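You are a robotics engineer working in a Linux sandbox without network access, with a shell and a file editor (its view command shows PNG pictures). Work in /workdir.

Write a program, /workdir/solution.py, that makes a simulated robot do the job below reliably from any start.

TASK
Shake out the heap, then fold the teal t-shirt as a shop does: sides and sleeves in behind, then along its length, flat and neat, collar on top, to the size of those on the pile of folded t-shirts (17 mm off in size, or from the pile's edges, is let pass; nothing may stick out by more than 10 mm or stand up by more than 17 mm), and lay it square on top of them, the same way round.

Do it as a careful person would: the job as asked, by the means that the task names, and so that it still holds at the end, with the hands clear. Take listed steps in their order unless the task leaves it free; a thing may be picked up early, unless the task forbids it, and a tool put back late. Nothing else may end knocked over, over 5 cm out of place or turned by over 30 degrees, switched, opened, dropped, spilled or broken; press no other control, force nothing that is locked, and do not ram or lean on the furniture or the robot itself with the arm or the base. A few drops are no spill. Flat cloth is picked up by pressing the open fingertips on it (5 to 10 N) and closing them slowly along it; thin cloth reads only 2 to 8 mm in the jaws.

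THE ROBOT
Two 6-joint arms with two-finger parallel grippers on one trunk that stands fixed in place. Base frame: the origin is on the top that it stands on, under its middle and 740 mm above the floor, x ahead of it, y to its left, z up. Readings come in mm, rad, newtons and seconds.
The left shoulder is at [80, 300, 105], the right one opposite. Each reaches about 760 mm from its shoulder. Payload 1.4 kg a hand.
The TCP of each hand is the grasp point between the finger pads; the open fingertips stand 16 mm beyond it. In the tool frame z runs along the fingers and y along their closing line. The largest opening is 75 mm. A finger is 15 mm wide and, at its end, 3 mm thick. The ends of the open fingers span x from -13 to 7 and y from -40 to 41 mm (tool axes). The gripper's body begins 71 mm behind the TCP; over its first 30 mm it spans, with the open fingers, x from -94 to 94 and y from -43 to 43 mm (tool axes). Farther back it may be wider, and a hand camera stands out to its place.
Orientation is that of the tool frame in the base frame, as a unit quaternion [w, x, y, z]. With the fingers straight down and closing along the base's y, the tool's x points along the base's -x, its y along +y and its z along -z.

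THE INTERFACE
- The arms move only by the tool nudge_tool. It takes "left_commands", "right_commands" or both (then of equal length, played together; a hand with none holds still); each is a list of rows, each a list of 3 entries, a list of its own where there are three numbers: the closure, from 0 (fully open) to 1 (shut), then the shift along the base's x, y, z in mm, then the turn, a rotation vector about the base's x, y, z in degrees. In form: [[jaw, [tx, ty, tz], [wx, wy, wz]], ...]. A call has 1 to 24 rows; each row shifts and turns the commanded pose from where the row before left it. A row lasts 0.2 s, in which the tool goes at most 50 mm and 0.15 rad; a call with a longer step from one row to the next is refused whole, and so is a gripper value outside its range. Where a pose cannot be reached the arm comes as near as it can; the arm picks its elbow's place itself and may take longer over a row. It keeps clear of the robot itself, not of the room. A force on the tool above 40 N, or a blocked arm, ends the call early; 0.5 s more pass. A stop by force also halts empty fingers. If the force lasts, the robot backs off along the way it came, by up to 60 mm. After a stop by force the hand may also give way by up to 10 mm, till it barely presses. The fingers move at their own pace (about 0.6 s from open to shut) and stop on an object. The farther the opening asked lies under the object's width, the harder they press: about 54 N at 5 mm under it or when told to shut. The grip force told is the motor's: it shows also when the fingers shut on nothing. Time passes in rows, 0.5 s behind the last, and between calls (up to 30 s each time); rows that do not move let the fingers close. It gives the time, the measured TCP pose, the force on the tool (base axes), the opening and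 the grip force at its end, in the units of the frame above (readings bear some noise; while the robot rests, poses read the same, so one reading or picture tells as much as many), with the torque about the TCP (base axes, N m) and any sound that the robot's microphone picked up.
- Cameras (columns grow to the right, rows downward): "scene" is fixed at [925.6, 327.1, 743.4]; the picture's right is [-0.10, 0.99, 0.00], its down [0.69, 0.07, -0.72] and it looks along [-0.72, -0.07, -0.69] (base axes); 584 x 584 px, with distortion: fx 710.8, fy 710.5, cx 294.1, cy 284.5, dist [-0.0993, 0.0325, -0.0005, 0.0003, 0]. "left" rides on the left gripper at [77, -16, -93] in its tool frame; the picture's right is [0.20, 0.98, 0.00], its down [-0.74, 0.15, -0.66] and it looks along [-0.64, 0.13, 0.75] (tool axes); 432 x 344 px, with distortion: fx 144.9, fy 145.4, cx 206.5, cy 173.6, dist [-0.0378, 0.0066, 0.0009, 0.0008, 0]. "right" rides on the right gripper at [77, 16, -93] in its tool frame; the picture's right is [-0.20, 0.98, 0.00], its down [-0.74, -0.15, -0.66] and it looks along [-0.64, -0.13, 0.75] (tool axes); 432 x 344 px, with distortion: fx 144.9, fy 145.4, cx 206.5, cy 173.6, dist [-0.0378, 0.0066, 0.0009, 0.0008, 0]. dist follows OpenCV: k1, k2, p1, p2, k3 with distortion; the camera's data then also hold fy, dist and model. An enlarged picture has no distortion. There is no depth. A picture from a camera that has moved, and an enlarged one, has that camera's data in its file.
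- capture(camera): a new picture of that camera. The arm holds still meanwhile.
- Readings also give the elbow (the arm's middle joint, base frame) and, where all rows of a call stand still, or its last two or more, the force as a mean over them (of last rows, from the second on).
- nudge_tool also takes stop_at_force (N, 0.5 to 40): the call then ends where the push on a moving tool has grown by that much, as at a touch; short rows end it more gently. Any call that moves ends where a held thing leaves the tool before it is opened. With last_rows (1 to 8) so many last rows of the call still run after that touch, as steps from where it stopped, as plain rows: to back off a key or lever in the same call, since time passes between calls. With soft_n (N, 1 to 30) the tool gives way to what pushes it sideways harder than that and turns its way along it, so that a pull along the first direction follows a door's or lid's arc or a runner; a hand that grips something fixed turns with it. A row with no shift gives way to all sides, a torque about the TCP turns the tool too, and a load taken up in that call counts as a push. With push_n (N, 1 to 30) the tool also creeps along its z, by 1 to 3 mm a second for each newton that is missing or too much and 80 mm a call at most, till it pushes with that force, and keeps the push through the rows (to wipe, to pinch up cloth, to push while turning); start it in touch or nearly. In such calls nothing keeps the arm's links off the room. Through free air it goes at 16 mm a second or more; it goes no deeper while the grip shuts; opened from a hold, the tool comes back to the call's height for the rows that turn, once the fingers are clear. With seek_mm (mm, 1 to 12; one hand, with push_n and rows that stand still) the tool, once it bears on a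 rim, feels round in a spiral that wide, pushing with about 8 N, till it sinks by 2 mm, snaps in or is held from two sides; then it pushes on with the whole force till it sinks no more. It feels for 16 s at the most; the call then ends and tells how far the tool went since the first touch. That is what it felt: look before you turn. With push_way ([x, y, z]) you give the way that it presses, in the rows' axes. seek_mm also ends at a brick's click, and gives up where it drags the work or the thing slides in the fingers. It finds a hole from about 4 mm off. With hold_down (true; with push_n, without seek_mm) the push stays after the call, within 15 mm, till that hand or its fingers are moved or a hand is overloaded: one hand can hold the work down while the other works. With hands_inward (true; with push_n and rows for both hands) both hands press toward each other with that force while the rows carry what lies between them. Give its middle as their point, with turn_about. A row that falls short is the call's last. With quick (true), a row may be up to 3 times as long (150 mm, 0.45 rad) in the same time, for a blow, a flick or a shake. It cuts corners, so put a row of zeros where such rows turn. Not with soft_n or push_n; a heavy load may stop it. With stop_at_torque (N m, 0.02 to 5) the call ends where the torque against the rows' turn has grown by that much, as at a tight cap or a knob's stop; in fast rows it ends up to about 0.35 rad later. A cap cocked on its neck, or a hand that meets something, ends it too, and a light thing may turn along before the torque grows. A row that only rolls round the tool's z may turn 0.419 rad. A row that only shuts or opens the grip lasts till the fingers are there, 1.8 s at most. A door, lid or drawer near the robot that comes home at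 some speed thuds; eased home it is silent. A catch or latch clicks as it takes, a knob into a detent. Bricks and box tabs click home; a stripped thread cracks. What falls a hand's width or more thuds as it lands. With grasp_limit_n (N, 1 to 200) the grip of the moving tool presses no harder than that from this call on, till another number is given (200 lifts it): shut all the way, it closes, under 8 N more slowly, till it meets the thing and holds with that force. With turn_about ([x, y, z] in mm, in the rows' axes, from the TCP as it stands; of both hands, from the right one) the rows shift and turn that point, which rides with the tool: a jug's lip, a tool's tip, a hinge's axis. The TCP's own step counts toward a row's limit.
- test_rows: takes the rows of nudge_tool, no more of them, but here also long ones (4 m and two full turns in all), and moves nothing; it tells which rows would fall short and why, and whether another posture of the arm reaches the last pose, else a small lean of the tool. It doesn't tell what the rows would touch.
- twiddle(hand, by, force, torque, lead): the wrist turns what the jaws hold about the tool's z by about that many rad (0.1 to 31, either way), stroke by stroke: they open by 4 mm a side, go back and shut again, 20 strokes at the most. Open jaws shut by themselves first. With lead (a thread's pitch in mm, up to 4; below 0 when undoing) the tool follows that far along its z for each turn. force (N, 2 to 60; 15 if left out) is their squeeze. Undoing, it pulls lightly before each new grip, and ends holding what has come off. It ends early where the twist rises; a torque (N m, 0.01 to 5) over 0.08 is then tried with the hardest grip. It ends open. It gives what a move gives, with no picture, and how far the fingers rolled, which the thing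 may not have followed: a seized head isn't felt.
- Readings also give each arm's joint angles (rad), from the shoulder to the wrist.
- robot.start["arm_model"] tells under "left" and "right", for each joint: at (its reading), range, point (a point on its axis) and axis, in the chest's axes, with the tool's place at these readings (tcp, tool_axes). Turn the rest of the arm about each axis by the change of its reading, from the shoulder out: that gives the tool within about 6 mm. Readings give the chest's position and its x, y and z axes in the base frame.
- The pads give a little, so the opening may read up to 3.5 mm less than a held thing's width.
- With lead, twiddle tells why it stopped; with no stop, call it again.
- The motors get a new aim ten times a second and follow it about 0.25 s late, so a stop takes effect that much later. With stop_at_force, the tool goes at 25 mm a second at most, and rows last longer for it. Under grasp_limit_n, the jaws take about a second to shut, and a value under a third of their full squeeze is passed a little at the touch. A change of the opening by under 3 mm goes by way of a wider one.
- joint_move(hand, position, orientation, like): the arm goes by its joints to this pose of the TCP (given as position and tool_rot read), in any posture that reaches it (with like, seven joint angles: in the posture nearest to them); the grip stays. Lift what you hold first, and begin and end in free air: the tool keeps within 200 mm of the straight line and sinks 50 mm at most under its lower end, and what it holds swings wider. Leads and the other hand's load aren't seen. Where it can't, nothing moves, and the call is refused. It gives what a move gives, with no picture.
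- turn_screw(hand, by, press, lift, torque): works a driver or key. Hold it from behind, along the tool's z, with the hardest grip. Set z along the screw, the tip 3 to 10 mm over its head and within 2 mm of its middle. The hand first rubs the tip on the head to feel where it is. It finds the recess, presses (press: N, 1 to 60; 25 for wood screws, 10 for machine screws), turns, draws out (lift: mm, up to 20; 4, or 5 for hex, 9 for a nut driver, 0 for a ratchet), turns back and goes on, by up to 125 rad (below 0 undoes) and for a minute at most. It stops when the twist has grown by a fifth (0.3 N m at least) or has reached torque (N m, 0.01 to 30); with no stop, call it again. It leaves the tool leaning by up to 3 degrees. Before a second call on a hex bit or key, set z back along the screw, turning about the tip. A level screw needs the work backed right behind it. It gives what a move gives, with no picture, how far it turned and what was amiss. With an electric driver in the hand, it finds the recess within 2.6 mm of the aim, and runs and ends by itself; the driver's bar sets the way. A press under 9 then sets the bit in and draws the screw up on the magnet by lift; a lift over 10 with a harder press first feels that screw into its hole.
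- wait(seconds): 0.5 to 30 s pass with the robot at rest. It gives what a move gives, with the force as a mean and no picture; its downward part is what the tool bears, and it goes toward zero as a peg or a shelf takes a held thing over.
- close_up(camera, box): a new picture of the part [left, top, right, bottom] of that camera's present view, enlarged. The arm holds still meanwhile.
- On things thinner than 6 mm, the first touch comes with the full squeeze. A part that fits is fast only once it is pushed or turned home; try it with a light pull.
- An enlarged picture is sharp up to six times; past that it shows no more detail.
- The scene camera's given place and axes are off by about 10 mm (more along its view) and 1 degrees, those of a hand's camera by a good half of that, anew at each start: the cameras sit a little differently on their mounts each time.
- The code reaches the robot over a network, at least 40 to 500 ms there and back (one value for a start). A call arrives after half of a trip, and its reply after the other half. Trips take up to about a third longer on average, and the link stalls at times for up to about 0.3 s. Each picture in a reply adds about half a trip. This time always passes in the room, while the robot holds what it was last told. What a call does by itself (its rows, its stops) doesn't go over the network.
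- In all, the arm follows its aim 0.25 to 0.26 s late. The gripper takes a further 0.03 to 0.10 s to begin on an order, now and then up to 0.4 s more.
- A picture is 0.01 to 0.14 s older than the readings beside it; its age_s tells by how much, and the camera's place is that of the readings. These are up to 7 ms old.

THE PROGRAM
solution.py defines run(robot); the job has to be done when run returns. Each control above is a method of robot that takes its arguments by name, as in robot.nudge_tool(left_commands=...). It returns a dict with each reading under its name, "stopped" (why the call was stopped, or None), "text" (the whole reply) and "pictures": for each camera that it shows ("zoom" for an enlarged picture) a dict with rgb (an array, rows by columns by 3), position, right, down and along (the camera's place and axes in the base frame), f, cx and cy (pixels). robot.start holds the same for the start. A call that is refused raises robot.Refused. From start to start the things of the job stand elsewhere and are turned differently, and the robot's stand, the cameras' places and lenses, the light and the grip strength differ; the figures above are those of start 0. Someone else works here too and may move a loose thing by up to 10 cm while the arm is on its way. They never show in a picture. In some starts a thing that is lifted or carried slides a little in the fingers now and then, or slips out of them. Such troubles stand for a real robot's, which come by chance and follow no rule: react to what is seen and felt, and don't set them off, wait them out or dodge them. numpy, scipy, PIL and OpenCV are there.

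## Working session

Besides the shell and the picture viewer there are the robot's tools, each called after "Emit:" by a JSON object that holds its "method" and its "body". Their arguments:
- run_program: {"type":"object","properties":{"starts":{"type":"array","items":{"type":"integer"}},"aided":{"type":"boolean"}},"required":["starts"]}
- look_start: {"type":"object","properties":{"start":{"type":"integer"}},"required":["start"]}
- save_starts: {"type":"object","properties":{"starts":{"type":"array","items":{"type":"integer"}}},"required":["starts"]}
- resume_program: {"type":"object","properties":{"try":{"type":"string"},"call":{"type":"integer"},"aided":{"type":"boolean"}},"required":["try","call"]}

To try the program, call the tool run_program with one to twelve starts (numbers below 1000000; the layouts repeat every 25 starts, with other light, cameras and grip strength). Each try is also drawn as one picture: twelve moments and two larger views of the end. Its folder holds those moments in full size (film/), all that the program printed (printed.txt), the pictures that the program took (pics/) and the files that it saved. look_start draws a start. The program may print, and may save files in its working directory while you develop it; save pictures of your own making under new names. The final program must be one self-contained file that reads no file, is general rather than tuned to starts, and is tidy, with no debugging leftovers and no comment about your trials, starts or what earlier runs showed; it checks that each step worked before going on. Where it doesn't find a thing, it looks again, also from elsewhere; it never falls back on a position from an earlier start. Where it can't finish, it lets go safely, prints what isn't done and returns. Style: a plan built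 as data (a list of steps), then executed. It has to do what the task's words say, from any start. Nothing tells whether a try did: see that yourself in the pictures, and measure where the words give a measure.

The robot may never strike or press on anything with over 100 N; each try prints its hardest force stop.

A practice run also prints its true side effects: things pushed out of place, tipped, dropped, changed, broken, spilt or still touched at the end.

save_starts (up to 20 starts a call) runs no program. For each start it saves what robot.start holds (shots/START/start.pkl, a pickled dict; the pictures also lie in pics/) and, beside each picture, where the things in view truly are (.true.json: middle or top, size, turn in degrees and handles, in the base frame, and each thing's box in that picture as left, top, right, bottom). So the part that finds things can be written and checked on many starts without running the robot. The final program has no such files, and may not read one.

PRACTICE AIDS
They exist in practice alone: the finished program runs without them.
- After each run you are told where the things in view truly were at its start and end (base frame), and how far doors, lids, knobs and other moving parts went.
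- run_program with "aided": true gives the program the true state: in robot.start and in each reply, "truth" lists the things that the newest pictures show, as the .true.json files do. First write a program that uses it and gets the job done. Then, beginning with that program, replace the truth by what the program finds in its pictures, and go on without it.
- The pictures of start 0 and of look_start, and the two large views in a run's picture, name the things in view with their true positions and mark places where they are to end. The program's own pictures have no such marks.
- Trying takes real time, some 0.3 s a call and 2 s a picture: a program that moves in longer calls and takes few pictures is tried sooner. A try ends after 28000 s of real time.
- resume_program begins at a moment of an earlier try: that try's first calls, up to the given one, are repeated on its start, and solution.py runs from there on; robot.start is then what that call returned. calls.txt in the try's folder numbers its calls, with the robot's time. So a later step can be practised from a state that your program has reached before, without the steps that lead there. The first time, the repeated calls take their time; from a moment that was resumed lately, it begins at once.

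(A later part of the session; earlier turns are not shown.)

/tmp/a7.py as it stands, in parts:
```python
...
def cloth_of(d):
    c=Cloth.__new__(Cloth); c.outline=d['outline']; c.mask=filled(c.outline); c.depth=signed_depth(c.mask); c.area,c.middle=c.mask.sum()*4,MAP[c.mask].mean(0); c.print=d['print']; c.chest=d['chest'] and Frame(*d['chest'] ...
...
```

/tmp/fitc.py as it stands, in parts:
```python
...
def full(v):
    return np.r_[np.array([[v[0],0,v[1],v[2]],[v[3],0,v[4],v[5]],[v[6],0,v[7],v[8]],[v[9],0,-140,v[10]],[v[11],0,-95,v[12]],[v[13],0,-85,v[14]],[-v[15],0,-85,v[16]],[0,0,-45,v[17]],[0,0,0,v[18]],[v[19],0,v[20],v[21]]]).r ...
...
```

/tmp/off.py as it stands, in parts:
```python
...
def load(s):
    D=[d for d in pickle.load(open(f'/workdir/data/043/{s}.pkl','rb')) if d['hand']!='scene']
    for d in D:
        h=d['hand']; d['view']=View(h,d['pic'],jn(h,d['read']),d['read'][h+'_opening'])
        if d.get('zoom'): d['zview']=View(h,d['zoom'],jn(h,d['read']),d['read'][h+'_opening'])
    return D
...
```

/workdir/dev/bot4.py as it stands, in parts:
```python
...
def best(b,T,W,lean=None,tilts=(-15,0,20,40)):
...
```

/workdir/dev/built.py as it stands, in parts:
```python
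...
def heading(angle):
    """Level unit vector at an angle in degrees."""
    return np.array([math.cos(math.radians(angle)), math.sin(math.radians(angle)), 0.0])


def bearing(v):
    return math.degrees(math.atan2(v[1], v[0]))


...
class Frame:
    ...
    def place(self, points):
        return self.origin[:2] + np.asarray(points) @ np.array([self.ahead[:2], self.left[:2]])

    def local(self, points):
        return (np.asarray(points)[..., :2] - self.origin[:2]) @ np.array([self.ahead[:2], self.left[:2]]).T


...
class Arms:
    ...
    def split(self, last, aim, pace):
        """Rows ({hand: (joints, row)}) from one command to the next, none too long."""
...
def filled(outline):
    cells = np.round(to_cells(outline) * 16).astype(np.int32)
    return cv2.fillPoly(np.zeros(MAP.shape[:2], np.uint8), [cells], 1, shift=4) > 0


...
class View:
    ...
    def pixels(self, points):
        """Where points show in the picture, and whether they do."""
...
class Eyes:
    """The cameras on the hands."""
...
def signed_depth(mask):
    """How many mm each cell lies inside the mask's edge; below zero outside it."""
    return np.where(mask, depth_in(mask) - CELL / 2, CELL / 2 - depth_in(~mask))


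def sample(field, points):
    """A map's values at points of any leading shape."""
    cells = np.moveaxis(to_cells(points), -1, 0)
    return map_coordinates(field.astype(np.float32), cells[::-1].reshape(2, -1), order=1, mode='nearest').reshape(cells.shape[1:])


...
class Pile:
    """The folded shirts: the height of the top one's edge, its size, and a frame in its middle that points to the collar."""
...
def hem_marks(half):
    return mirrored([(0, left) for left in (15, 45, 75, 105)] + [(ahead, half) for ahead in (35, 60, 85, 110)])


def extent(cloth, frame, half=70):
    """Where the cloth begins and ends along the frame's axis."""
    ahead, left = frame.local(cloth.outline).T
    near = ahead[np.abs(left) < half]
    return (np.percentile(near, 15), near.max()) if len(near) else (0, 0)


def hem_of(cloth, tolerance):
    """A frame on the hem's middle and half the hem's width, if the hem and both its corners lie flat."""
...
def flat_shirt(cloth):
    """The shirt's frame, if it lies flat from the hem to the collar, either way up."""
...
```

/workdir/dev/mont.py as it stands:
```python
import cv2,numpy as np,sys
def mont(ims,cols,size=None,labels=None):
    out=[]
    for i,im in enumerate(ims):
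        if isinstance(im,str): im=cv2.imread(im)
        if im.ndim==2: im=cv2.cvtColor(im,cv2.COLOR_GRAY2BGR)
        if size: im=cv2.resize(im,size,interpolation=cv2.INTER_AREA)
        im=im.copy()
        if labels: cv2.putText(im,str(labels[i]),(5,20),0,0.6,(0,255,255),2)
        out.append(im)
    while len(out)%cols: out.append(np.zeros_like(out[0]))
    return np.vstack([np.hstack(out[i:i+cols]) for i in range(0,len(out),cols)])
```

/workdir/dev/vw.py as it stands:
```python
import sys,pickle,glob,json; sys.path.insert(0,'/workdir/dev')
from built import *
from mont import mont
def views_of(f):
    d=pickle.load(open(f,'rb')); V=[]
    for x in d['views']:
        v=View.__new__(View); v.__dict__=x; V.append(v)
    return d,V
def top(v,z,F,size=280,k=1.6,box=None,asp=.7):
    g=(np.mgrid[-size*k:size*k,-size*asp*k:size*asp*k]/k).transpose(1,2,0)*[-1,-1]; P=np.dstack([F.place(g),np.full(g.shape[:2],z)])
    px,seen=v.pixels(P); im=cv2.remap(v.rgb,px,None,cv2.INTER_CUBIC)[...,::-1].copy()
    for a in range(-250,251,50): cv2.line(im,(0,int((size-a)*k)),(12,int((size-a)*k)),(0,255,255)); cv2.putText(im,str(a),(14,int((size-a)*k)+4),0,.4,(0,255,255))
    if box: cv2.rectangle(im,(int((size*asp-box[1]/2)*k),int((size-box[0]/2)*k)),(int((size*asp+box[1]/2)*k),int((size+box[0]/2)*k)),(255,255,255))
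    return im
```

View /workdir/dev/m1.png

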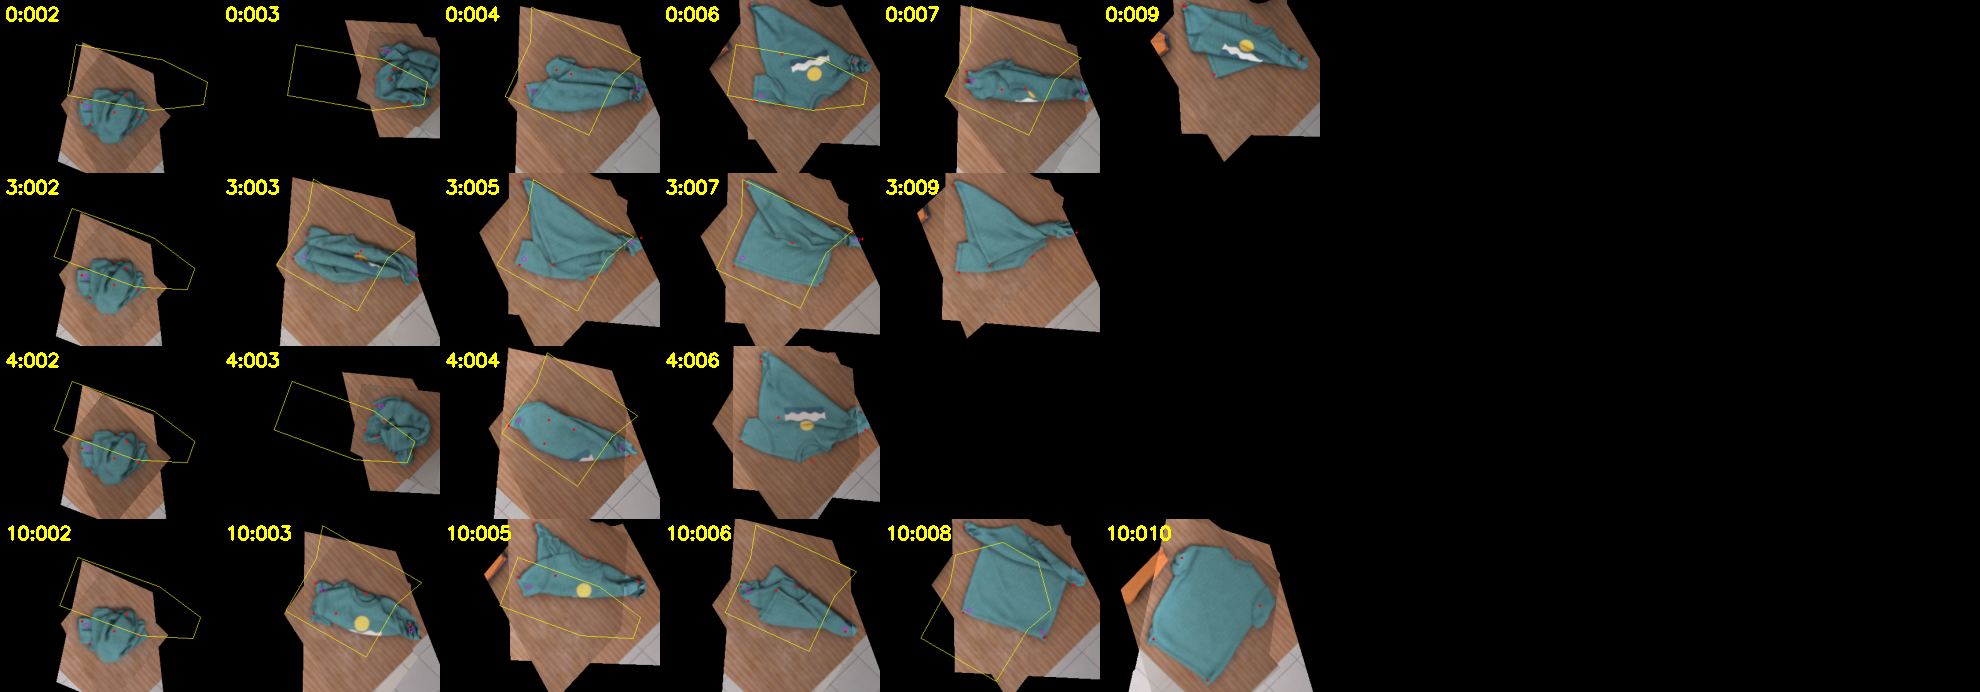

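```bash
cd /workdir/dev; cat /tmp/a6.py; cat /tmp/a7.py; cat mock.py
```

```text
import sys,re,os; sys.path.insert(0,'/workdir/dev')
from replay import *
B.trace=lambda *a:None
out=[]
for run in sys.argv[1].split(','):
  for s in sorted(map(int,os.listdir(f'/workdir/data/{run}'))):
    L=open(f'/workdir/data/{run}/{s}/log.txt').read().split('\n'); laid=None; op=''; F=None
    for l in L:
        if l.startswith('OP'): op=l
        if l.startswith('TROUBLE'): op=''
        if l.startswith('  place'): m=re.findall(r'-?\d+',l); F=Frame((int(m[0]),int(m[1])),int(m[2]))
        if l.startswith('SEEN'):
            if 'fold' in op: break
            k=int(l[6:9]); d=pickle.load(open(f'/workdir/data/{run}/{s}/k001_survey.pkl','rb'))
            c,V_=views_of(f'/workdir/data/{run}/{s}/k{k:03d}_cloth.pkl'); e=Eyes.__new__(Eyes); e.wood=c['wood']; cl=Cloth(e,V_,c['height'])
            out.append(dict(run=run,s=s,k=k,hands=(1 if 'string' in op else 2 if 'shake' in op else 0) if op else None,F=F and (F.origin,F.angle),outline=cl.outline,print=cl.print,chest=cl.chest and (cl.chest.origin,cl.chest.angle),truth=c['truth'],side=1 if s!=24 else -1))
pickle.dump(out,open('/workdir/data/open_%s.pkl'%sys.argv[1].replace(',','_'),'wb')); print(len(out))
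import sys,pickle; sys.path.insert(0,'/workdir/dev')
from built import *
import built as B
B.trace=lambda *a:None
def cloth_of(d):
    c=Cloth.__new__(Cloth); c.outline=d['outline']; c.mask=filled(c.outline); c.depth=signed_depth(c.mask); c.area,c.middle=c.mask.sum()*4,MAP[c.mask].mean(0); c.print=d['print']; c.chest=d['chest'] and Frame(*d['chest']); return c
D=pickle.load(open('/workdir/data/open_048_050_052.pkl','rb'))
if __name__=='__main__':
  for d in D:
    c=cloth_of(d)
    if c.area<80000 or not d['truth']: continue
    h=hem_of(c); C=np.array(d['truth']['own_corners'])[:,:2]
    w=np.linalg.norm(C[0]-C[1])
    if h:
        F,half=h; m=sample(c.depth,F.place(hem_marks(half))); print(d['run'],d['s'],d['k'],d['hands'],round(c.area),'half',round(half),'max',np.abs(m).max().round(),'p85',np.percentile(np.abs(m),85).round(),'hem corners',F.local(C[:2]).round().tolist(),'ang',round(F.angle),'flat',bool(flat_shirt(c)),'len',round(extent(c,F)[1]))
    elif w>240: print(d['run'],d['s'],d['k'],d['hands'],round(c.area),'   no hem; true width',round(w))
# kinematic stand-in that draws a flat picture of the table; only to catch slips in the code
import sys,os,glob,runpy,pickle,time; sys.path.insert(0,'/workdir/dev')
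import numpy as np, cv2, math
from scipy.spatial.transform import Rotation as Rot
import built as B
from built import *
from scipy.optimize import least_squares
def jn(hand,a):
    sign=MIRROR[hand]; return np.array([sign*a[0],a[1],a[3],a[4],sign*(a[5]-math.pi/2),sign*a[6]])
class Mock:
    class Refused(Exception): pass
    def __init__(s,cloths,pile=((278,-161),134),square=False):
        s.table=((MAP[...,0]<780)&(MAP[...,1]>-410)&(MAP[...,1]<410)&(np.linalg.norm(MAP-[690,-290],axis=-1)>70)&(np.linalg.norm(MAP-[700,-140],axis=-1)>70)) if square else (MAP.sum(-1)<990)&(MAP[...,0]-MAP[...,1]<650)&(np.linalg.norm(MAP-[60,300],axis=-1)>90)&(np.linalg.norm(MAP-[150,580],axis=-1)>130)
        s.st=pickle.load(open('/workdir/shots/8/start.pkl','rb')); s.q={h:jn(h,s.st[h+'_joint angles']) for h in HANDS}; s.jaw=dict.fromkeys(HANDS,0.); s.t=0; s.cloths=cloths; s.n=0; s.shown=-1; s.held=False
        s.p={h:chain(h,s.q[h])[:2] for h in HANDS}; s.mount={h:View(h,s.st['pictures'][h],s.q[h],75) for h in HANDS}; s.pile=Frame(*pile); s.start=s.out(); s.start['pictures']=s.st['pictures']; s.worst=99
    def out(s):
        r=dict(text='',stopped=None,time_s=round(s.t,1))
        for h in HANDS:
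            q,g=s.q[h],MIRROR[h]; r[h+'_joint angles']=[g*q[0],q[1],0,q[2],q[3],g*q[4]+math.pi/2,g*q[5]]; r[h+'_opening']=round(max(75*(1-s.jaw[h]),6.5 if s.held else 0),1); r[h+'_force']=[0,0,0]
        return r
    def solve(s,h):
        p,R=s.p[h]
        def f(q): t,A,_=chain(h,q); return np.r_[t-p,200*Rot.from_matrix(A@R.T).as_rotvec()]
        s.q[h]=least_squares(f,s.q[h],method='lm').x
    def nudge_tool(s,left_commands=None,right_commands=None,quick=False,**k):
        for i in range(len(left_commands or right_commands)):
            for h,c in(('left',left_commands),('right',right_commands)):
                if not c: continue
                j,d,w=c[i]; assert len(c)<=24 and 0<=j<=1 and np.linalg.norm(d)<=50*(3 if quick else 1) and np.radians(np.linalg.norm(w))<=.15*(3 if quick else 1),(j,d,w)
                s.p[h]=(s.p[h][0]+d,Rot.from_rotvec(w,degrees=True).as_matrix()@s.p[h][1]); s.solve(h)
                if j==1 and s.jaw[h]<1 and s.p[h][0][2]<45: s.held=True
                if j<1 and s.jaw[h]==1 and s.held: s.held=False; s.n=min(s.n+1,len(s.cloths)-1)
                s.jaw[h]=j
            s.worst=min(s.worst,gaps(*[chain(h,s.q[h])[2] for h in HANDS]).min())
        s.t+=.7+.2*len(left_commands or right_commands); return s.out()
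    def joint_move(s,hand,position,orientation,like=None): s.q[hand]=jn(hand,like); s.p[hand]=chain(hand,s.q[hand])[:2]; return s.out()
    def wait(s,seconds): return s.out()
    def draw(s,h):
        d=dict(s.st['pictures'][h]); m=s.mount[h]; t,R,_=chain(h,s.q[h]); P=t+R@m.mount; A=R@m.aim; d.update(position=P,right=A[:,0],down=A[:,1],along=A[:,2])
        v,u=np.mgrid[:344,:432]; r=m.rays(np.c_[u.ravel(),v.ravel()])@A.T; r[:,2]=np.minimum(r[:,2],-1e-3); im=np.zeros((344,432,3),np.uint8)+np.uint8([150,150,150])
        def lay(mask,z,col):
            c=to_cells(P+r*((z-P[2])/r[:,2])[:,None]).reshape(344,432,2).astype(np.float32); im[cv2.remap(mask.astype(np.uint8),c,None,0)>0]=col
        lay(s.table,0,(150,110,84))
        lay(filled(s.pile.place([(-108,87),(92,87),(108,49),(100,0),(108,-49),(92,-87),(-108,-87)])),32,(230,130,70))
        if s.shown!=s.n: s.now=s.cloths[s.n](); s.shown=s.n
        o,sun,z=s.now; lay(filled(o),z,(70,130,135))
        if sun is not None: lay(filled(sun),z,(230,215,170))
        d['rgb']=im; return d
    def capture(s,camera): return dict(pictures={camera:s.draw(camera) if camera!='scene' else s.st['pictures']['scene']})
    def close_up(s,camera,box): return dict(pictures={'zoom':s.draw(camera) if camera!='scene' else None})
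def go(cloths,**k):
    os.makedirs('/tmp/mock_start8',exist_ok=True); os.chdir('/tmp/mock_start8'); os.system('rm -f *'); open('log.txt','w')
    B.calibrated=lambda views:{h:np.zeros(12) for h in HANDS}; m=Mock(cloths,**k); t=time.time(); B.run(m); print('mock ok',round(time.time()-t),'s, robot',round(m.t),'s, least gap',round(m.worst))

half=[(-430,0),(-430,155),(-195,152),(-215,200),(-110,235),(-38,124),(-25,98),(-11,70),(0,53),(-10,0)]; T=np.array(half+[(a,-b) for a,b in half[-2:0:-1]],float)
PR=np.array([(-205,50),(-105,50),(-105,-50),(-205,-50)],float)
def whole(pile,heap=(490,146),square=False):
    L={}; pf=B.Bench.place_for
    def spy(self,*a): L['f']=pf(self,*a); L['job']=self; return L['f']
    B.Bench.place_for=spy; side=1 if pile[0][1]<0 else -1
    def st(F,poly,pr=None,z=4): return F.place(np.array(poly,float)),None if pr is None else F.place(pr),z
    def q(): f=L['f']; return st(Frame(f(25-430),f.angle+180),T,PR)
    def one():
        f=L['f']; h=T.copy(); h[:,1]=np.minimum(T[:,1]*side,92)*side; L['F']=Frame(f(25-90,-side*215),f.angle-90*side); return st(L['F'],h,PR)
    def two(): h=T.copy(); h[:,1]=np.clip(T[:,1],-92,92); return st(L['F'],h,PR)
    cl=[lambda:st(Frame(heap,0),[(-90,0),(0,110),(90,0),(0,-120)]),lambda:st(L['f'],[(15,20),(-350,80),(-480,0),(-350,-60),(15,-20)]),
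        lambda:st(L['f'],[(15,240),(-60,235),(-90,155),(-330,155),(-330,-155),(-90,-155),(-60,-235),(15,-240)]),q,one,two,lambda:st(Frame(*pile),[(-110,92),(110,92),(110,-92),(-110,-92)],z=55)]
    go(cl,pile=pile,square=square); B.Bench.place_for=pf
if __name__=='__main__':
    P={'a':((278,-161),134),'b':((208,-90),138),'c':((244,-122),107),'d':((257,-171),152),'e':((230,-190),167),'s':((244,195),7)}[sys.argv[1]]
    whole(P,(163,-131) if sys.argv[1]=='s' else (490,146),sys.argv[1]=='s')
```

```bash
cd /workdir/dev; timeout 500 python /tmp/a6.py 053; cat > /tmp/b3.py <<'E'
import sys; sys.path.insert(0,'/tmp')
from a7 import *
D=D+pickle.load(open('/workdir/data/open_053.pkl','rb'))
for d in D:
    c=cloth_of(d)
    if c.area<60000 or not d['truth']: continue
    h=hem_of(c,9); C=np.array(d['truth']['own_corners'])[:,:2]
    w=np.linalg.norm(C[0]-C[1])
    if h:
        F,half=h; m=sample(c.depth,F.place(hem_marks(half))); print(d['run'],d['s'],d['k'],d['hands'],round(c.area),'half',round(half),'max',np.abs(m).max().round(),'p85',np.percentile(np.abs(m),85).round(),'hem corners',F.local(C[:2]).round().tolist(),'ang',round(F.angle),'flat',bool(flat_shirt(c)),'len',round(extent(c,F)[1]),'print',c.print is not None)
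    elif w>270: print(d['run'],d['s'],d['k'],d['hands'],round(c.area),'   no hem; true width',round(w))
E
python /tmp/b3.py
```

```text
64
048 2 6 0 101188 half 156 max 4.0 p85 3.0 hem corners [[-1.0, -154.0], [-1.0, 159.0]] ang 333 flat False len 303 print False
048 5 6 0 106240 half 157 max 3.0 p85 2.0 hem corners [[19.0, -151.0], [11.0, 165.0]] ang 324 flat False len 324 print False
048 5 13 0 95804 half 157 max 2.0 p85 2.0 hem corners [[10.0, -138.0], [9.0, 151.0]] ang 330 flat False len 282 print False
048 5 15 0 120808 half 155 max 3.0 p85 2.0 hem corners [[38.0, 156.0], [34.0, -143.0]] ang 114 flat True len 389 print True
048 9 13 0 100068 half 155 max 9.0 p85 3.0 hem corners [[37.0, 137.0], [24.0, -126.0]] ang 330 flat False len 299 print False
048 9 15 0 129168 half 161 max 5.0 p85 3.0 hem corners [[17.0, 143.0], [12.0, -135.0]] ang -2 flat True len 410 print True
048 11 10 0 101888 half 156 max 4.0 p85 2.0 hem corners [[12.0, -149.0], [15.0, 147.0]] ang 329 flat False len 302 print False
048 13 6 0 109744 half 158 max 4.0 p85 2.0 hem corners [[6.0, -150.0], [-2.0, 168.0]] ang 325 flat False len 327 print False
048 14 6 0 106684 half 157 max 2.0 p85 2.0 hem corners [[-6.0, -163.0], [-9.0, 152.0]] ang 324 flat False len 320 print False
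048 14 16 0 69504 half 151 max 10.0 p85 4.0 hem corners [[-8.0, -147.0], [-11.0, 121.0]] ang 309 flat False len 233 print False
048 15 6 0 100056 half 155 max 3.0 p85 2.0 hem corners [[12.0, -142.0], [12.0, 134.0]] ang 335 flat False len 302 print False
048 15 8 0 126452 half 158 max 3.0 p85 2.0 hem corners [[31.0, 155.0], [27.0, -141.0]] ang 113 flat True len 393 print True
048 15 19 0 104312 half 158 max 3.0 p85 2.0 hem corners [[9.0, 150.0], [10.0, -147.0]] ang 326 flat False len 308 print False
048 16 6 0 82880    no hem; true width 285
048 16 18 0 107352 half 161 max 2.0 p85 1.0 hem corners [[11.0, 159.0], [14.0, -146.0]] ang 327 flat False len 308 print False
048 16 20 0 134908 half 158 max 7.0 p85 2.0 hem corners [[4.0, 157.0], [5.0, -149.0]] ang 358 flat True len 413 print True
048 18 6 0 99172 half 159 max 3.0 p85 2.0 hem corners [[11.0, -146.0], [17.0, 161.0]] ang 325 flat False len 287 print False
048 22 6 0 104280 half 158 max 3.0 p85 2.0 hem corners [[9.0, -154.0], [2.0, 160.0]] ang 330 flat False len 307 print False
048 22 18 0 89184    no hem; true width 290
048 23 6 0 120400 half 159 max 3.0 p85 3.0 hem corners [[10.0, -155.0], [19.0, 158.0]] ang 321 flat False len 360 print False
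050 2 7 2 68568 half 147 max 6.0 p85 3.0 hem corners [[6.0, 131.0], [-0.0, -134.0]] ang 123 flat False len 255 print False
050 2 9 0 85792 half 153 max 6.0 p85 2.0 hem corners [[14.0, 137.0], [4.0, -145.0]] ang 152 flat False len 307 print False
050 2 11 0 88880 half 163 max 5.0 p85 4.0 hem corners [[291.0, 165.0], [-1.0, 162.0]] ang 238 flat False len 315 print False
050 2 13 0 114900 half 141 max 11.0 p85 8.0 hem corners [[-10.0, -127.0], [-13.0, 108.0]] ang 230 flat True len 384 print False
050 5 5 2 107664 half 158 max 4.0 p85 2.0 hem corners [[-4.0, 146.0], [-4.0, -163.0]] ang 151 flat False len 320 print True
050 5 7 0 130528 half 151 max 12.0 p85 5.0 hem corners [[-6.0, 100.0], [-6.0, -151.0]] ang 150 flat True len 426 print True
050 9 5 2 102264 half 157 max 3.0 p85 3.0 hem corners [[-4.0, 148.0], [-26.0, -148.0]] ang 148 flat False len 309 print True
050 9 7 0 135948 half 161 max 4.0 p85 3.0 hem corners [[-0.0, 161.0], [-33.0, -131.0]] ang 152 flat True len 419 print True
050 11 7 2 105896 half 158 max 3.0 p85 2.0 hem corners [[-1.0, 162.0], [-5.0, -158.0]] ang 150 flat False len 310 print False
050 11 9 0 138576 half 158 max 6.0 p85 2.0 hem corners [[-6.0, 155.0], [-3.0, -140.0]] ang 151 flat True len 437 print True
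050 11 11 None 138684 half 158 max 8.0 p85 3.0 hem corners [[-6.0, 153.0], [-0.0, -140.0]] ang 150 flat True len 438 print True
050 11 13 None 138392 half 158 max 7.0 p85 3.0 hem corners [[-4.0, 153.0], [-1.0, -139.0]] ang 151 flat True len 438 print True
050 11 15 None 138964 half 158 max 6.0 p85 3.0 hem corners [[-2.0, 154.0], [-2.0, -138.0]] ang 152 flat True len 439 print True
050 13 7 2 98088 half 154 max 6.0 p85 2.0 hem corners [[-3.0, 146.0], [10.0, -176.0]] ang 150 flat False len 293 print False
050 13 9 0 134492 half 157 max 5.0 p85 1.0 hem corners [[-9.0, 144.0], [-2.0, -178.0]] ang 151 flat True len 416 print True
050 13 11 None 134940 half 155 max 6.0 p85 2.0 hem corners [[-10.0, 143.0], [-1.0, -176.0]] ang 152 flat True len 420 print True
050 13 13 None 135848 half 154 max 7.0 p85 3.0 hem corners [[-12.0, 140.0], [-1.0, -174.0]] ang 153 flat True len 424 print True
050 13 15 None 135984 half 156 max 6.0 p85 3.0 hem corners [[-11.0, 141.0], [-3.0, -173.0]] ang 155 flat True len 426 print True
050 14 5 2 109456 half 157 max 6.0 p85 2.0 hem corners [[14.0, 160.0], [12.0, -154.0]] ang 148 flat False len 331 print True
050 14 7 0 134312 half 150 max 5.0 p85 3.0 hem corners [[8.0, 146.0], [11.0, -137.0]] ang 150 flat True len 431 print True
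050 14 9 None 133900 half 150 max 5.0 p85 3.0 hem corners [[10.0, 148.0], [11.0, -138.0]] ang 150 flat True len 431 print True
050 14 11 None 134100 half 150 max 5.0 p85 3.0 hem corners [[10.0, 149.0], [11.0, -138.0]] ang 150 flat True len 431 print True
050 14 13 None 134144 half 150 max 5.0 p85 3.0 hem corners [[9.0, 149.0], [11.0, -138.0]] ang 150 flat True len 430 print True
050 14 18 2 105176 half 157 max 4.0 p85 2.0 hem corners [[11.0, 158.0], [19.0, -151.0]] ang 143 flat False len 317 print False
050 14 20 0 131468 half 149 max 5.0 p85 3.0 hem corners [[12.0, 142.0], [17.0, -145.0]] ang 150 flat True len 435 print True
050 14 22 None 131544 half 149 max 5.0 p85 3.0 hem corners [[15.0, 141.0], [18.0, -146.0]] ang 150 flat True len 436 print True
050 14 24 None 131600 half 150 max 5.0 p85 3.0 hem corners [[13.0, 143.0], [19.0, -147.0]] ang 150 flat True len 435 print True
050 14 26 None 131548 half 150 max 5.0 p85 3.0 hem corners [[13.0, 142.0], [19.0, -148.0]] ang 149 flat True len 435 print True
050 15 5 2 105756 half 158 max 5.0 p85 3.0 hem corners [[8.0, 136.0], [6.0, -158.0]] ang 151 flat False len 312 print True
050 15 7 0 135064 half 159 max 3.0 p85 2.0 hem corners [[7.0, 143.0], [2.0, -156.0]] ang 150 flat True len 421 print True
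050 16 7 2 102372 half 155 max 4.0 p85 2.0 hem corners [[7.0, -155.0], [-5.0, 156.0]] ang 155 flat False len 309 print False
050 16 9 0 128552 half 148 max 6.0 p85 3.0 hem corners [[-6.0, -143.0], [22.0, 143.0]] ang 150 flat True len 427 print False
050 18 5 2 108320 half 159 max 4.0 p85 2.0 hem corners [[-5.0, 156.0], [-13.0, -155.0]] ang 153 flat False len 320 print True
050 18 7 0 136728 half 161 max 4.0 p85 2.0 hem corners [[-3.0, 166.0], [-13.0, -149.0]] ang 148 flat True len 419 print True
050 19 5 2 100712 half 157 max 3.0 p85 2.0 hem corners [[5.0, 155.0], [2.0, -160.0]] ang 147 flat False len 305 print True
050 19 7 0 129112 half 142 max 7.0 p85 2.0 hem corners [[0.0, 133.0], [-2.0, -136.0]] ang 150 flat True len 433 print True
050 19 9 None 128312 half 142 max 5.0 p85 2.0 hem corners [[2.0, 133.0], [-2.0, -138.0]] ang 150 flat True len 433 print True
050 19 11 None 128300 half 142 max 5.0 p85 2.0 hem corners [[2.0, 134.0], [-2.0, -138.0]] ang 150 flat True len 433 print True
050 19 13 None 128432 half 143 max 4.0 p85 2.0 hem corners [[3.0, 135.0], [-1.0, -139.0]] ang 150 flat True len 431 print True
050 19 18 2 105476 half 156 max 2.0 p85 2.0 hem corners [[3.0, 160.0], [-1.0, -161.0]] ang 146 flat False len 313 print False
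050 19 20 0 134608 half 151 max 6.0 p85 3.0 hem corners [[-2.0, 148.0], [-5.0, -153.0]] ang 151 flat True len 434 print True
050 22 5 2 90900    no hem; true width 278
050 22 7 2 106964 half 155 max 4.0 p85 4.0 hem corners [[12.0, -144.0], [-0.0, 154.0]] ang 143 flat False len 324 print False
050 23 5 2 92060    no hem; true width 281
050 23 8 None 101268 half 159 max 4.0 p85 2.0 hem corners [[-6.0, 165.0], [-9.0, -151.0]] ang 163 flat False len 302 print False
050 23 10 0 135656 half 151 max 8.0 p85 4.0 hem corners [[30.0, 141.0], [-10.0, -144.0]] ang 150 flat True len 435 print True
050 23 12 None 136224 half 151 max 6.0 p85 3.0 hem corners [[22.0, 148.0], [-10.0, -146.0]] ang 151 flat True len 435 print True
050 23 14 None 136660 half 152 max 6.0 p85 3.0 hem corners [[20.0, 150.0], [-10.0, -145.0]] ang 151 flat True len 435 print True
050 23 16 None 136632 half 152 max 6.0 p85 2.0 hem corners [[19.0, 151.0], [-10.0, -145.0]] ang 151 flat True len 435 print True
052 1 5 2 95328 half 154 max 4.0 p85 3.0 hem corners [[15.0, 151.0], [20.0, -143.0]] ang 133 flat False len 288 print False
052 1 7 0 136244 half 155 max 4.0 p85 3.0 hem corners [[3.0, 150.0], [13.0, -152.0]] ang 147 flat True len 427 print True
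052 3 11 2 106036 half 159 max 5.0 p85 2.0 hem corners [[5.0, 142.0], [5.0, -139.0]] ang 154 flat False len 318 print False
052 3 13 0 140424 half 153 max 10.0 p85 3.0 hem corners [[-1.0, 126.0], [5.0, -140.0]] ang 148 flat True len 439 print True
052 4 5 2 76132    no hem; true width 309
052 4 8 2 81144 half 166 max 16.0 p85 7.0 hem corners [[298.0, -221.0], [123.0, -166.0]] ang 119 flat False len 277 print True
052 6 5 2 104200 half 157 max 3.0 p85 2.0 hem corners [[14.0, 145.0], [26.0, -166.0]] ang 150 flat False len 315 print True
052 6 7 0 135964 half 152 max 7.0 p85 4.0 hem corners [[9.0, 117.0], [20.0, -156.0]] ang 149 flat True len 439 print True
052 7 7 2 102484 half 160 max 3.0 p85 2.0 hem corners [[6.0, 144.0], [5.0, -162.0]] ang 150 flat False len 301 print False
052 7 9 0 140284 half 159 max 4.0 p85 3.0 hem corners [[4.0, 139.0], [-9.0, -150.0]] ang 151 flat True len 423 print True
052 8 5 2 93960    no hem; true width 280
052 8 7 2 100652 half 154 max 4.0 p85 3.0 hem corners [[7.0, 132.0], [8.0, -169.0]] ang 160 flat False len 309 print False
052 8 9 0 133160 half 147 max 14.0 p85 5.0 hem corners [[1.0, 114.0], [7.0, -146.0]] ang 148 flat True len 431 print True
052 10 5 2 78648    no hem; true width 310
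052 12 9 2 111204 half 144 max 13.0 p85 6.0 hem corners [[6.0, -120.0], [-0.0, 154.0]] ang 72 flat False len 434 print False
052 12 11 None 109908 half 146 max 16.0 p85 7.0 hem corners [[328.0, 185.0], [463.0, -60.0]] ang 225 flat False len 465 print False
052 12 13 None 103388 half 140 max 17.0 p85 5.0 hem corners [[7.0, -132.0], [5.0, 152.0]] ang 77 flat True len 417 print False
052 17 5 2 98388 half 156 max 3.0 p85 2.0 hem corners [[0.0, 154.0], [-3.0, -159.0]] ang 140 flat False len 299 print True
052 17 7 0 133504 half 156 max 3.0 p85 2.0 hem corners [[-2.0, 165.0], [-17.0, -141.0]] ang 152 flat True len 415 print True
052 20 7 2 98724 half 156 max 4.0 p85 2.0 hem corners [[11.0, 164.0], [14.0, -134.0]] ang 155 flat False len 300 print False
052 20 9 0 136896 half 152 max 6.0 p85 4.0 hem corners [[3.0, 135.0], [6.0, -129.0]] ang 149 flat True len 435 print True
052 21 7 2 98692 half 158 max 2.0 p85 2.0 hem corners [[12.0, 164.0], [17.0, -151.0]] ang 154 flat False len 300 print False
052 21 9 0 137188 half 159 max 3.0 p85 2.0 hem corners [[18.0, 164.0], [13.0, -151.0]] ang 151 flat True len 425 print True
052 24 5 2 95012 half 155 max 4.0 p85 3.0 hem corners [[-5.0, 137.0], [8.0, -154.0]] ang 208 flat False len 293 print True
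052 24 7 0 140292 half 157 max 9.0 p85 4.0 hem corners [[-8.0, 140.0], [7.0, -145.0]] ang 209 flat True len 438 print True
053 1 7 2 96684 half 155 max 4.0 p85 3.0 hem corners [[6.0, 145.0], [34.0, -146.0]] ang 158 flat False len 303 print False
053 1 9 0 133116 half 150 max 6.0 p85 4.0 hem corners [[11.0, 120.0], [23.0, -145.0]] ang 151 flat True len 436 print True
053 3 5 2 78056    no hem; true width 308
053 3 7 2 83140 half 156 max 5.0 p85 4.0 hem corners [[0.0, 157.0], [21.0, -147.0]] ang 164 flat False len 277 print False
053 3 9 2 66884    no hem; true width 310
053 6 6 1 60884    no hem; true width 276
053 6 10 2 99376 half 158 max 3.0 p85 3.0 hem corners [[11.0, 148.0], [29.0, -167.0]] ang 142 flat False len 300 print False
053 6 12 0 138712 half 150 max 8.0 p85 3.0 hem corners [[12.0, 109.0], [17.0, -165.0]] ang 150 flat True len 439 print True
053 7 7 2 99116 half 156 max 4.0 p85 3.0 hem corners [[20.0, 164.0], [5.0, -158.0]] ang 156 flat False len 300 print False
053 7 9 0 130632 half 147 max 11.0 p85 3.0 hem corners [[20.0, 103.0], [12.0, -146.0]] ang 149 flat True len 435 print True
053 8 7 2 98608 half 158 max 3.0 p85 2.0 hem corners [[3.0, 147.0], [9.0, -168.0]] ang 163 flat False len 299 print False
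053 8 9 0 136200 half 148 max 6.0 p85 4.0 hem corners [[1.0, 122.0], [-2.0, -156.0]] ang 153 flat True len 436 print True
053 10 8 2 105628 half 158 max 4.0 p85 2.0 hem corners [[-1.0, -146.0], [3.0, 150.0]] ang 163 flat False len 347 print False
053 10 10 0 132096 half 152 max 14.0 p85 5.0 hem corners [[7.0, -126.0], [17.0, 108.0]] ang 145 flat True len 429 print False
053 12 5 2 100844 half 157 max 3.0 p85 3.0 hem corners [[5.0, 150.0], [9.0, -163.0]] ang 155 flat False len 306 print True
053 12 7 0 131668 half 149 max 6.0 p85 4.0 hem corners [[-3.0, 121.0], [-1.0, -153.0]] ang 150 flat True len 431 print True
053 17 11 2 95936 half 154 max 3.0 p85 2.0 hem corners [[2.0, 158.0], [-9.0, -151.0]] ang 151 flat False len 294 print False
053 17 13 0 137464 half 152 max 5.0 p85 3.0 hem corners [[-5.0, 143.0], [-12.0, -145.0]] ang 150 flat True len 435 print True
053 20 5 2 96388 half 155 max 6.0 p85 2.0 hem corners [[12.0, 152.0], [6.0, -148.0]] ang 143 flat False len 286 print False
053 20 7 0 137708 half 152 max 9.0 p85 3.0 hem corners [[14.0, 125.0], [1.0, -137.0]] ang 148 flat True len 439 print True
053 21 7 2 102184 half 157 max 4.0 p85 3.0 hem corners [[18.0, 148.0], [9.0, -155.0]] ang 157 flat False len 303 print False
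053 21 9 0 136304 half 152 max 8.0 p85 3.0 hem corners [[25.0, 119.0], [12.0, -137.0]] ang 146 flat True len 436 print True
```

```bash
cd /workdir/dev; cat > /tmp/b4.py <<'E'
import sys,glob,json,pickle; sys.path.insert(0,'/workdir/dev')
from vw import *
ims=[]; lab=[]
def relief(views,F,zs,k=1.0,sig=7):
    g=(np.mgrid[-125*k:125*k,-115*k:115*k]/k).transpose(1,2,0)*[-1,-1]; XY=F.place(g); sc=[]
    for z in zs:
        P=np.dstack([XY,np.full(g.shape[:2],z)]); T=[]
        for v in views:
            im=np.log(cv2.remap(v.rgb.astype(np.float32).mean(2),v.pixels(P)[0],None,cv2.INTER_LINEAR)+8)
            d=cv2.GaussianBlur(im,(0,0),1.0*k)-cv2.GaussianBlur(im,(0,0),3*k); T.append(d/np.sqrt(cv2.GaussianBlur(d*d,(0,0),4*k)+1e-6))
        sc.append(cv2.GaussianBlur(T[0]*T[1],(0,0),sig*k))
    return np.array(sc),XY
for a in sys.argv[1:]:
  run,S=a.split(':')
  for s in S.split(','):
    D=f'/workdir/data/{run}/{s}/'; fp=sorted(glob.glob(D+'k*_pile.pkl'))[-1]; d,V_=views_of(fp); e=Eyes.__new__(Eyes); e.wood=d['wood']; P=Pile(e,V_)
    fs=sorted(glob.glob(D+'k*_cloth.pkl')); after=[f for f in fs if f>fp][0]; d,V_=views_of(after)
    zs=np.arange(36,104,1.5); sc,XY=relief(V_,P.frame,zs); H=zs[sc.argmax(0)]; C=sc.max(0); ins=sample(signed_depth(filled(d['outline'])),XY)>6
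    ok=ins&(C>.25)
    print(run,s,'truth',d['truth']['top_z'],'ok',round(ok.sum()/ins.sum(),2),'pcts',np.percentile(H[ok],[5,25,50,75,95,99]),V_[0].position.round(),V_[1].position.round())
    im=cv2.applyColorMap(np.clip((H-45)*5,0,255).astype(np.uint8),cv2.COLORMAP_JET); im[~ok]=0; ims.append(im); lab.append(f"{run} {s} z{d['truth']['top_z']:.0f}")
cv2.imwrite('/workdir/dev/m1.png',mont(ims,6,None,lab))
E
python /tmp/b4.py 052:1,3,6,7,8,17,20,21 053:1,6,7,8,12,17,20,21
```

```text
052 1 truth 76.0 ok 0.98 pcts [51.  63.  69.  72.  75.  97.5] [177.  66. 537.] [ 303. -175.  522.]
052 3 truth 84.0 ok 0.56 pcts [ 45.   61.5  67.5  73.5  97.5 103.5] [178.  60. 529.] [ 294. -185.  524.]
052 6 truth 76.0 ok 0.52 pcts [ 39.   52.5  58.5  66.   84.  100.5] [182.  66. 525.] [ 300. -185.  526.]
052 7 truth 81.0 ok 0.69 pcts [51.  64.5 73.5 79.5 90.  99. ] [179.  58. 524.] [ 222. -101.  532.]
052 8 truth 80.0 ok 0.79 pcts [ 37.5  51.   60.   66.   88.5 103.5] [170.  54. 530.] [ 290. -172.  527.]
052 17 truth 77.0 ok 0.98 pcts [ 43.5  55.5  58.5  64.5  73.5 103.5] [167.  62. 525.] [ 267. -121.  522.]
052 20 truth 87.0 ok 0.58 pcts [ 51.   66.   75.   81.   94.5 103.5] [186.  64. 520.] [ 296. -173.  533.]
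052 21 truth 83.0 ok 1.0 pcts [46.5 55.5 61.5 64.5 67.5 73.5] [177.  65. 526.] [223. -99. 529.]
053 1 truth 91.0 ok 0.52 pcts [ 40.5  52.5  70.5  84.   91.5 103.5] [175.  59. 533.] [ 296. -178.  523.]
053 6 truth 84.0 ok 0.7 pcts [ 48.    57.    63.    69.    90.   103.29] [182.  64. 524.] [ 298. -182.  523.]
053 7 truth 94.0 ok 0.9 pcts [ 51.   64.5  76.5  84.   94.5 103.5] [179.  58. 525.] [230. -98. 529.]
053 8 truth 81.0 ok 0.91 pcts [ 45.   55.5  61.5  66.   91.5 103.5] [170.  54. 529.] [ 290. -168.  527.]
053 12 truth 84.0 ok 0.62 pcts [ 43.5  61.5  69.   75.   91.5 103.5] [181.  64. 520.] [220. -87. 522.]
053 17 truth 86.0 ok 1.0 pcts [54.  61.5 64.5 69.  70.5 78. ] [174.  64. 526.] [ 267. -123.  520.]
053 20 truth 85.0 ok 0.54 pcts [37.5 67.5 75.  84.  96.  99. ] [185.  66. 522.] [ 298. -176.  535.]
053 21 truth 90.0 ok 0.61 pcts [ 46.5  61.5  72.   78.   91.5 103.5] [179.  65. 523.] [221. -99. 529.]
```

View /workdir/dev/m1.png

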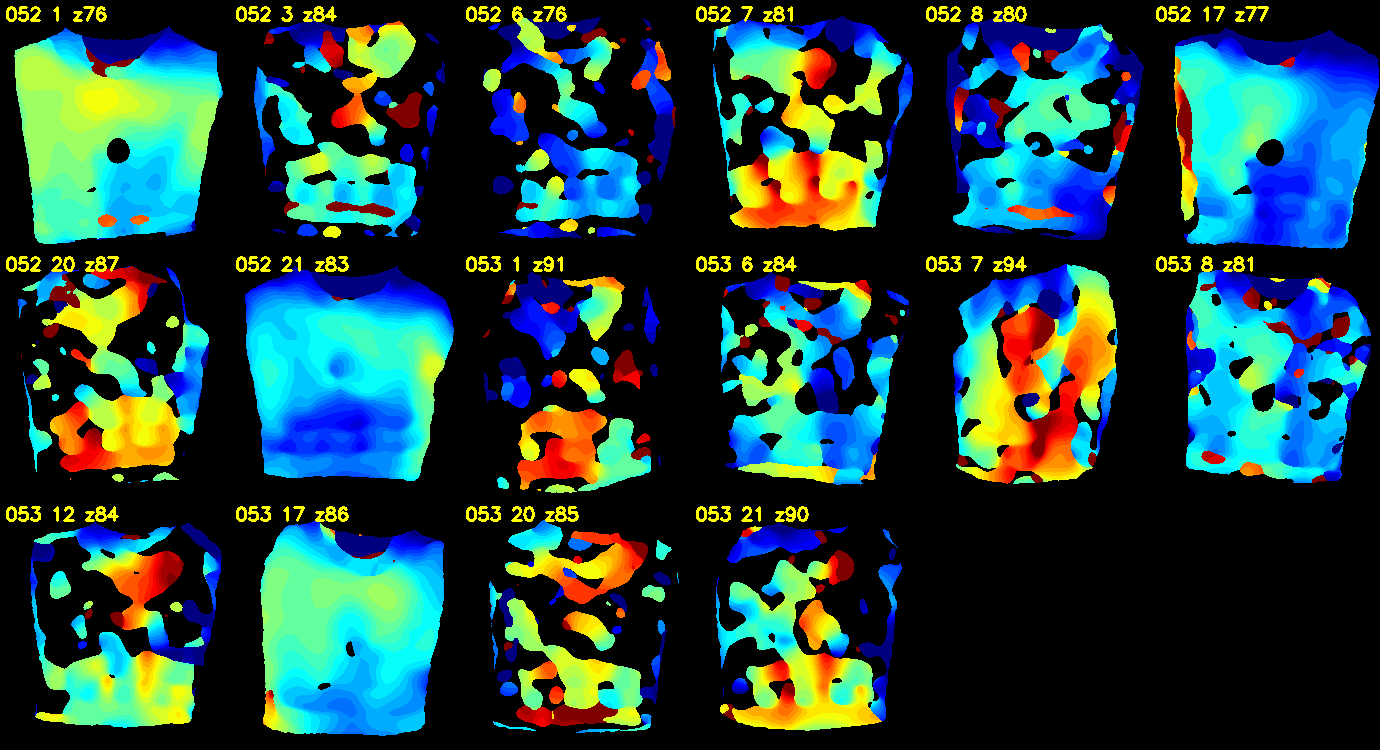

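```bash
cd /workdir/dev; cat > /tmp/b4.py <<'E'
import sys,glob,json,pickle; sys.path.insert(0,'/workdir/dev')
from vw import *
ims=[]; lab=[]
def grain(v,XY,z):
    im=np.log(cv2.remap(v.rgb.astype(np.float32).mean(2),v.pixels(np.dstack([XY,np.full(XY.shape[:2],z)]))[0],None,cv2.INTER_LINEAR)+8)
    d=cv2.GaussianBlur(im,(0,0),1.0)-cv2.GaussianBlur(im,(0,0),3); return d/np.sqrt(cv2.GaussianBlur(d*d,(0,0),4)+1e-6)
def relief(views,F,zs,sig=7):
    g=(np.mgrid[-125:125,-115:115]).transpose(1,2,0)*[-1,-1]; XY=F.place(g); across=heading(bearing(views[0].position-views[1].position)+90)[:2]
    A=[grain(views[0],XY,z) for z in zs]; best=None
    for off in np.arange(-7.5,8,1.5):
        sc=np.array([cv2.GaussianBlur(a*grain(views[1],XY+off*across,z),(0,0),sig) for a,z in zip(A,zs)]); q=sc.max(0)[45:-45,45:-45].mean()
        if best is None or q>best[0]: best=q,off,sc
    return best[2],XY,best[1]
for a in sys.argv[1:]:
  run,S=a.split(':')
  for s in S.split(','):
    D=f'/workdir/data/{run}/{s}/'
    for fp in sorted(glob.glob(D+'k*_pile.pkl')):
      d,V_=views_of(fp); e=Eyes.__new__(Eyes); e.wood=d['wood']; P=Pile(e,V_)
      fs=sorted(glob.glob(D+'k*_cloth.pkl')); after=[f for f in fs if f>fp][0]; d,V_=views_of(after)
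      zs=np.arange(33,104,2.); sc,XY,off=relief(V_,P.frame,zs); H=zs[sc.argmax(0)]; C=sc.max(0); ins=sample(signed_depth(filled(d['outline'])),XY)>6
      ok=ins&(C>.3); med=np.median(H[ok])
      print(run,s,'truth',d['truth'] and d['truth']['top_z'],'off',off,'ok',round(ok.sum()/ins.sum(),2),'pcts',np.percentile(H[ok],[5,25,50,75,95,99]))
      im=cv2.applyColorMap(np.clip((H-med+20)*6.4,0,255).astype(np.uint8),cv2.COLORMAP_JET); im[~ok]=0; ims.append(im); lab.append(f"{run} {s} z{d['truth'] and d['truth']['top_z']} m{med:.0f}")
cv2.imwrite('/workdir/dev/m1.png',mont(ims,6,None,lab))
E
time python /tmp/b4.py 052:1,3,6,7,8,17,20,21 053:1,6,7,8,12,17,20,21
```

```text
052 1 truth 76.0 off 0.0 ok 0.97 pcts [51. 63. 69. 73. 75. 97.]
052 3 truth 84.0 off 3.0 ok 0.93 pcts [53. 63. 67. 75. 81. 97.]
052 6 truth 76.0 off 4.5 ok 0.94 pcts [39. 57. 61. 63. 65. 79.]
052 7 truth 81.0 off 3.0 ok 0.99 pcts [53. 67. 71. 75. 77. 79.]
052 8 truth 80.0 off 3.0 ok 0.97 pcts [39. 55. 61. 65. 69. 69.]
052 17 truth 77.0 off 1.5 ok 0.98 pcts [45. 55. 59. 65. 67. 69.]
052 20 truth 87.0 off 3.0 ok 0.93 pcts [59. 71. 77. 79. 85. 87.]
052 21 truth 83.0 off -1.5 ok 0.99 pcts [47. 57. 61. 65. 67. 71.]
053 1 truth 91.0 off 4.5 ok 0.96 pcts [51. 65. 73. 79. 87. 89.]
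053 6 truth 84.0 off 3.0 ok 0.97 pcts [49. 55. 63. 71. 75. 77.]
053 7 truth 94.0 off 1.5 ok 0.98 pcts [57. 69. 77. 83. 89. 91.]
053 8 truth 81.0 off 1.5 ok 0.97 pcts [45. 59. 63. 65. 69. 91.]
053 12 truth 84.0 off 3.0 ok 0.99 pcts [59. 67. 71. 75. 81. 83.]
053 17 truth 86.0 off 0.0 ok 0.98 pcts [53. 61. 65. 69. 71. 79.]
053 20 truth 85.0 off 4.5 ok 0.94 pcts [61. 71. 77. 83. 87. 91.]
053 21 truth 90.0 off 4.5 ok 1.0 pcts [59. 69. 73. 77. 83. 85.]
real	1m2.779s
user	1m1.089s
sys	0m1.485s
```

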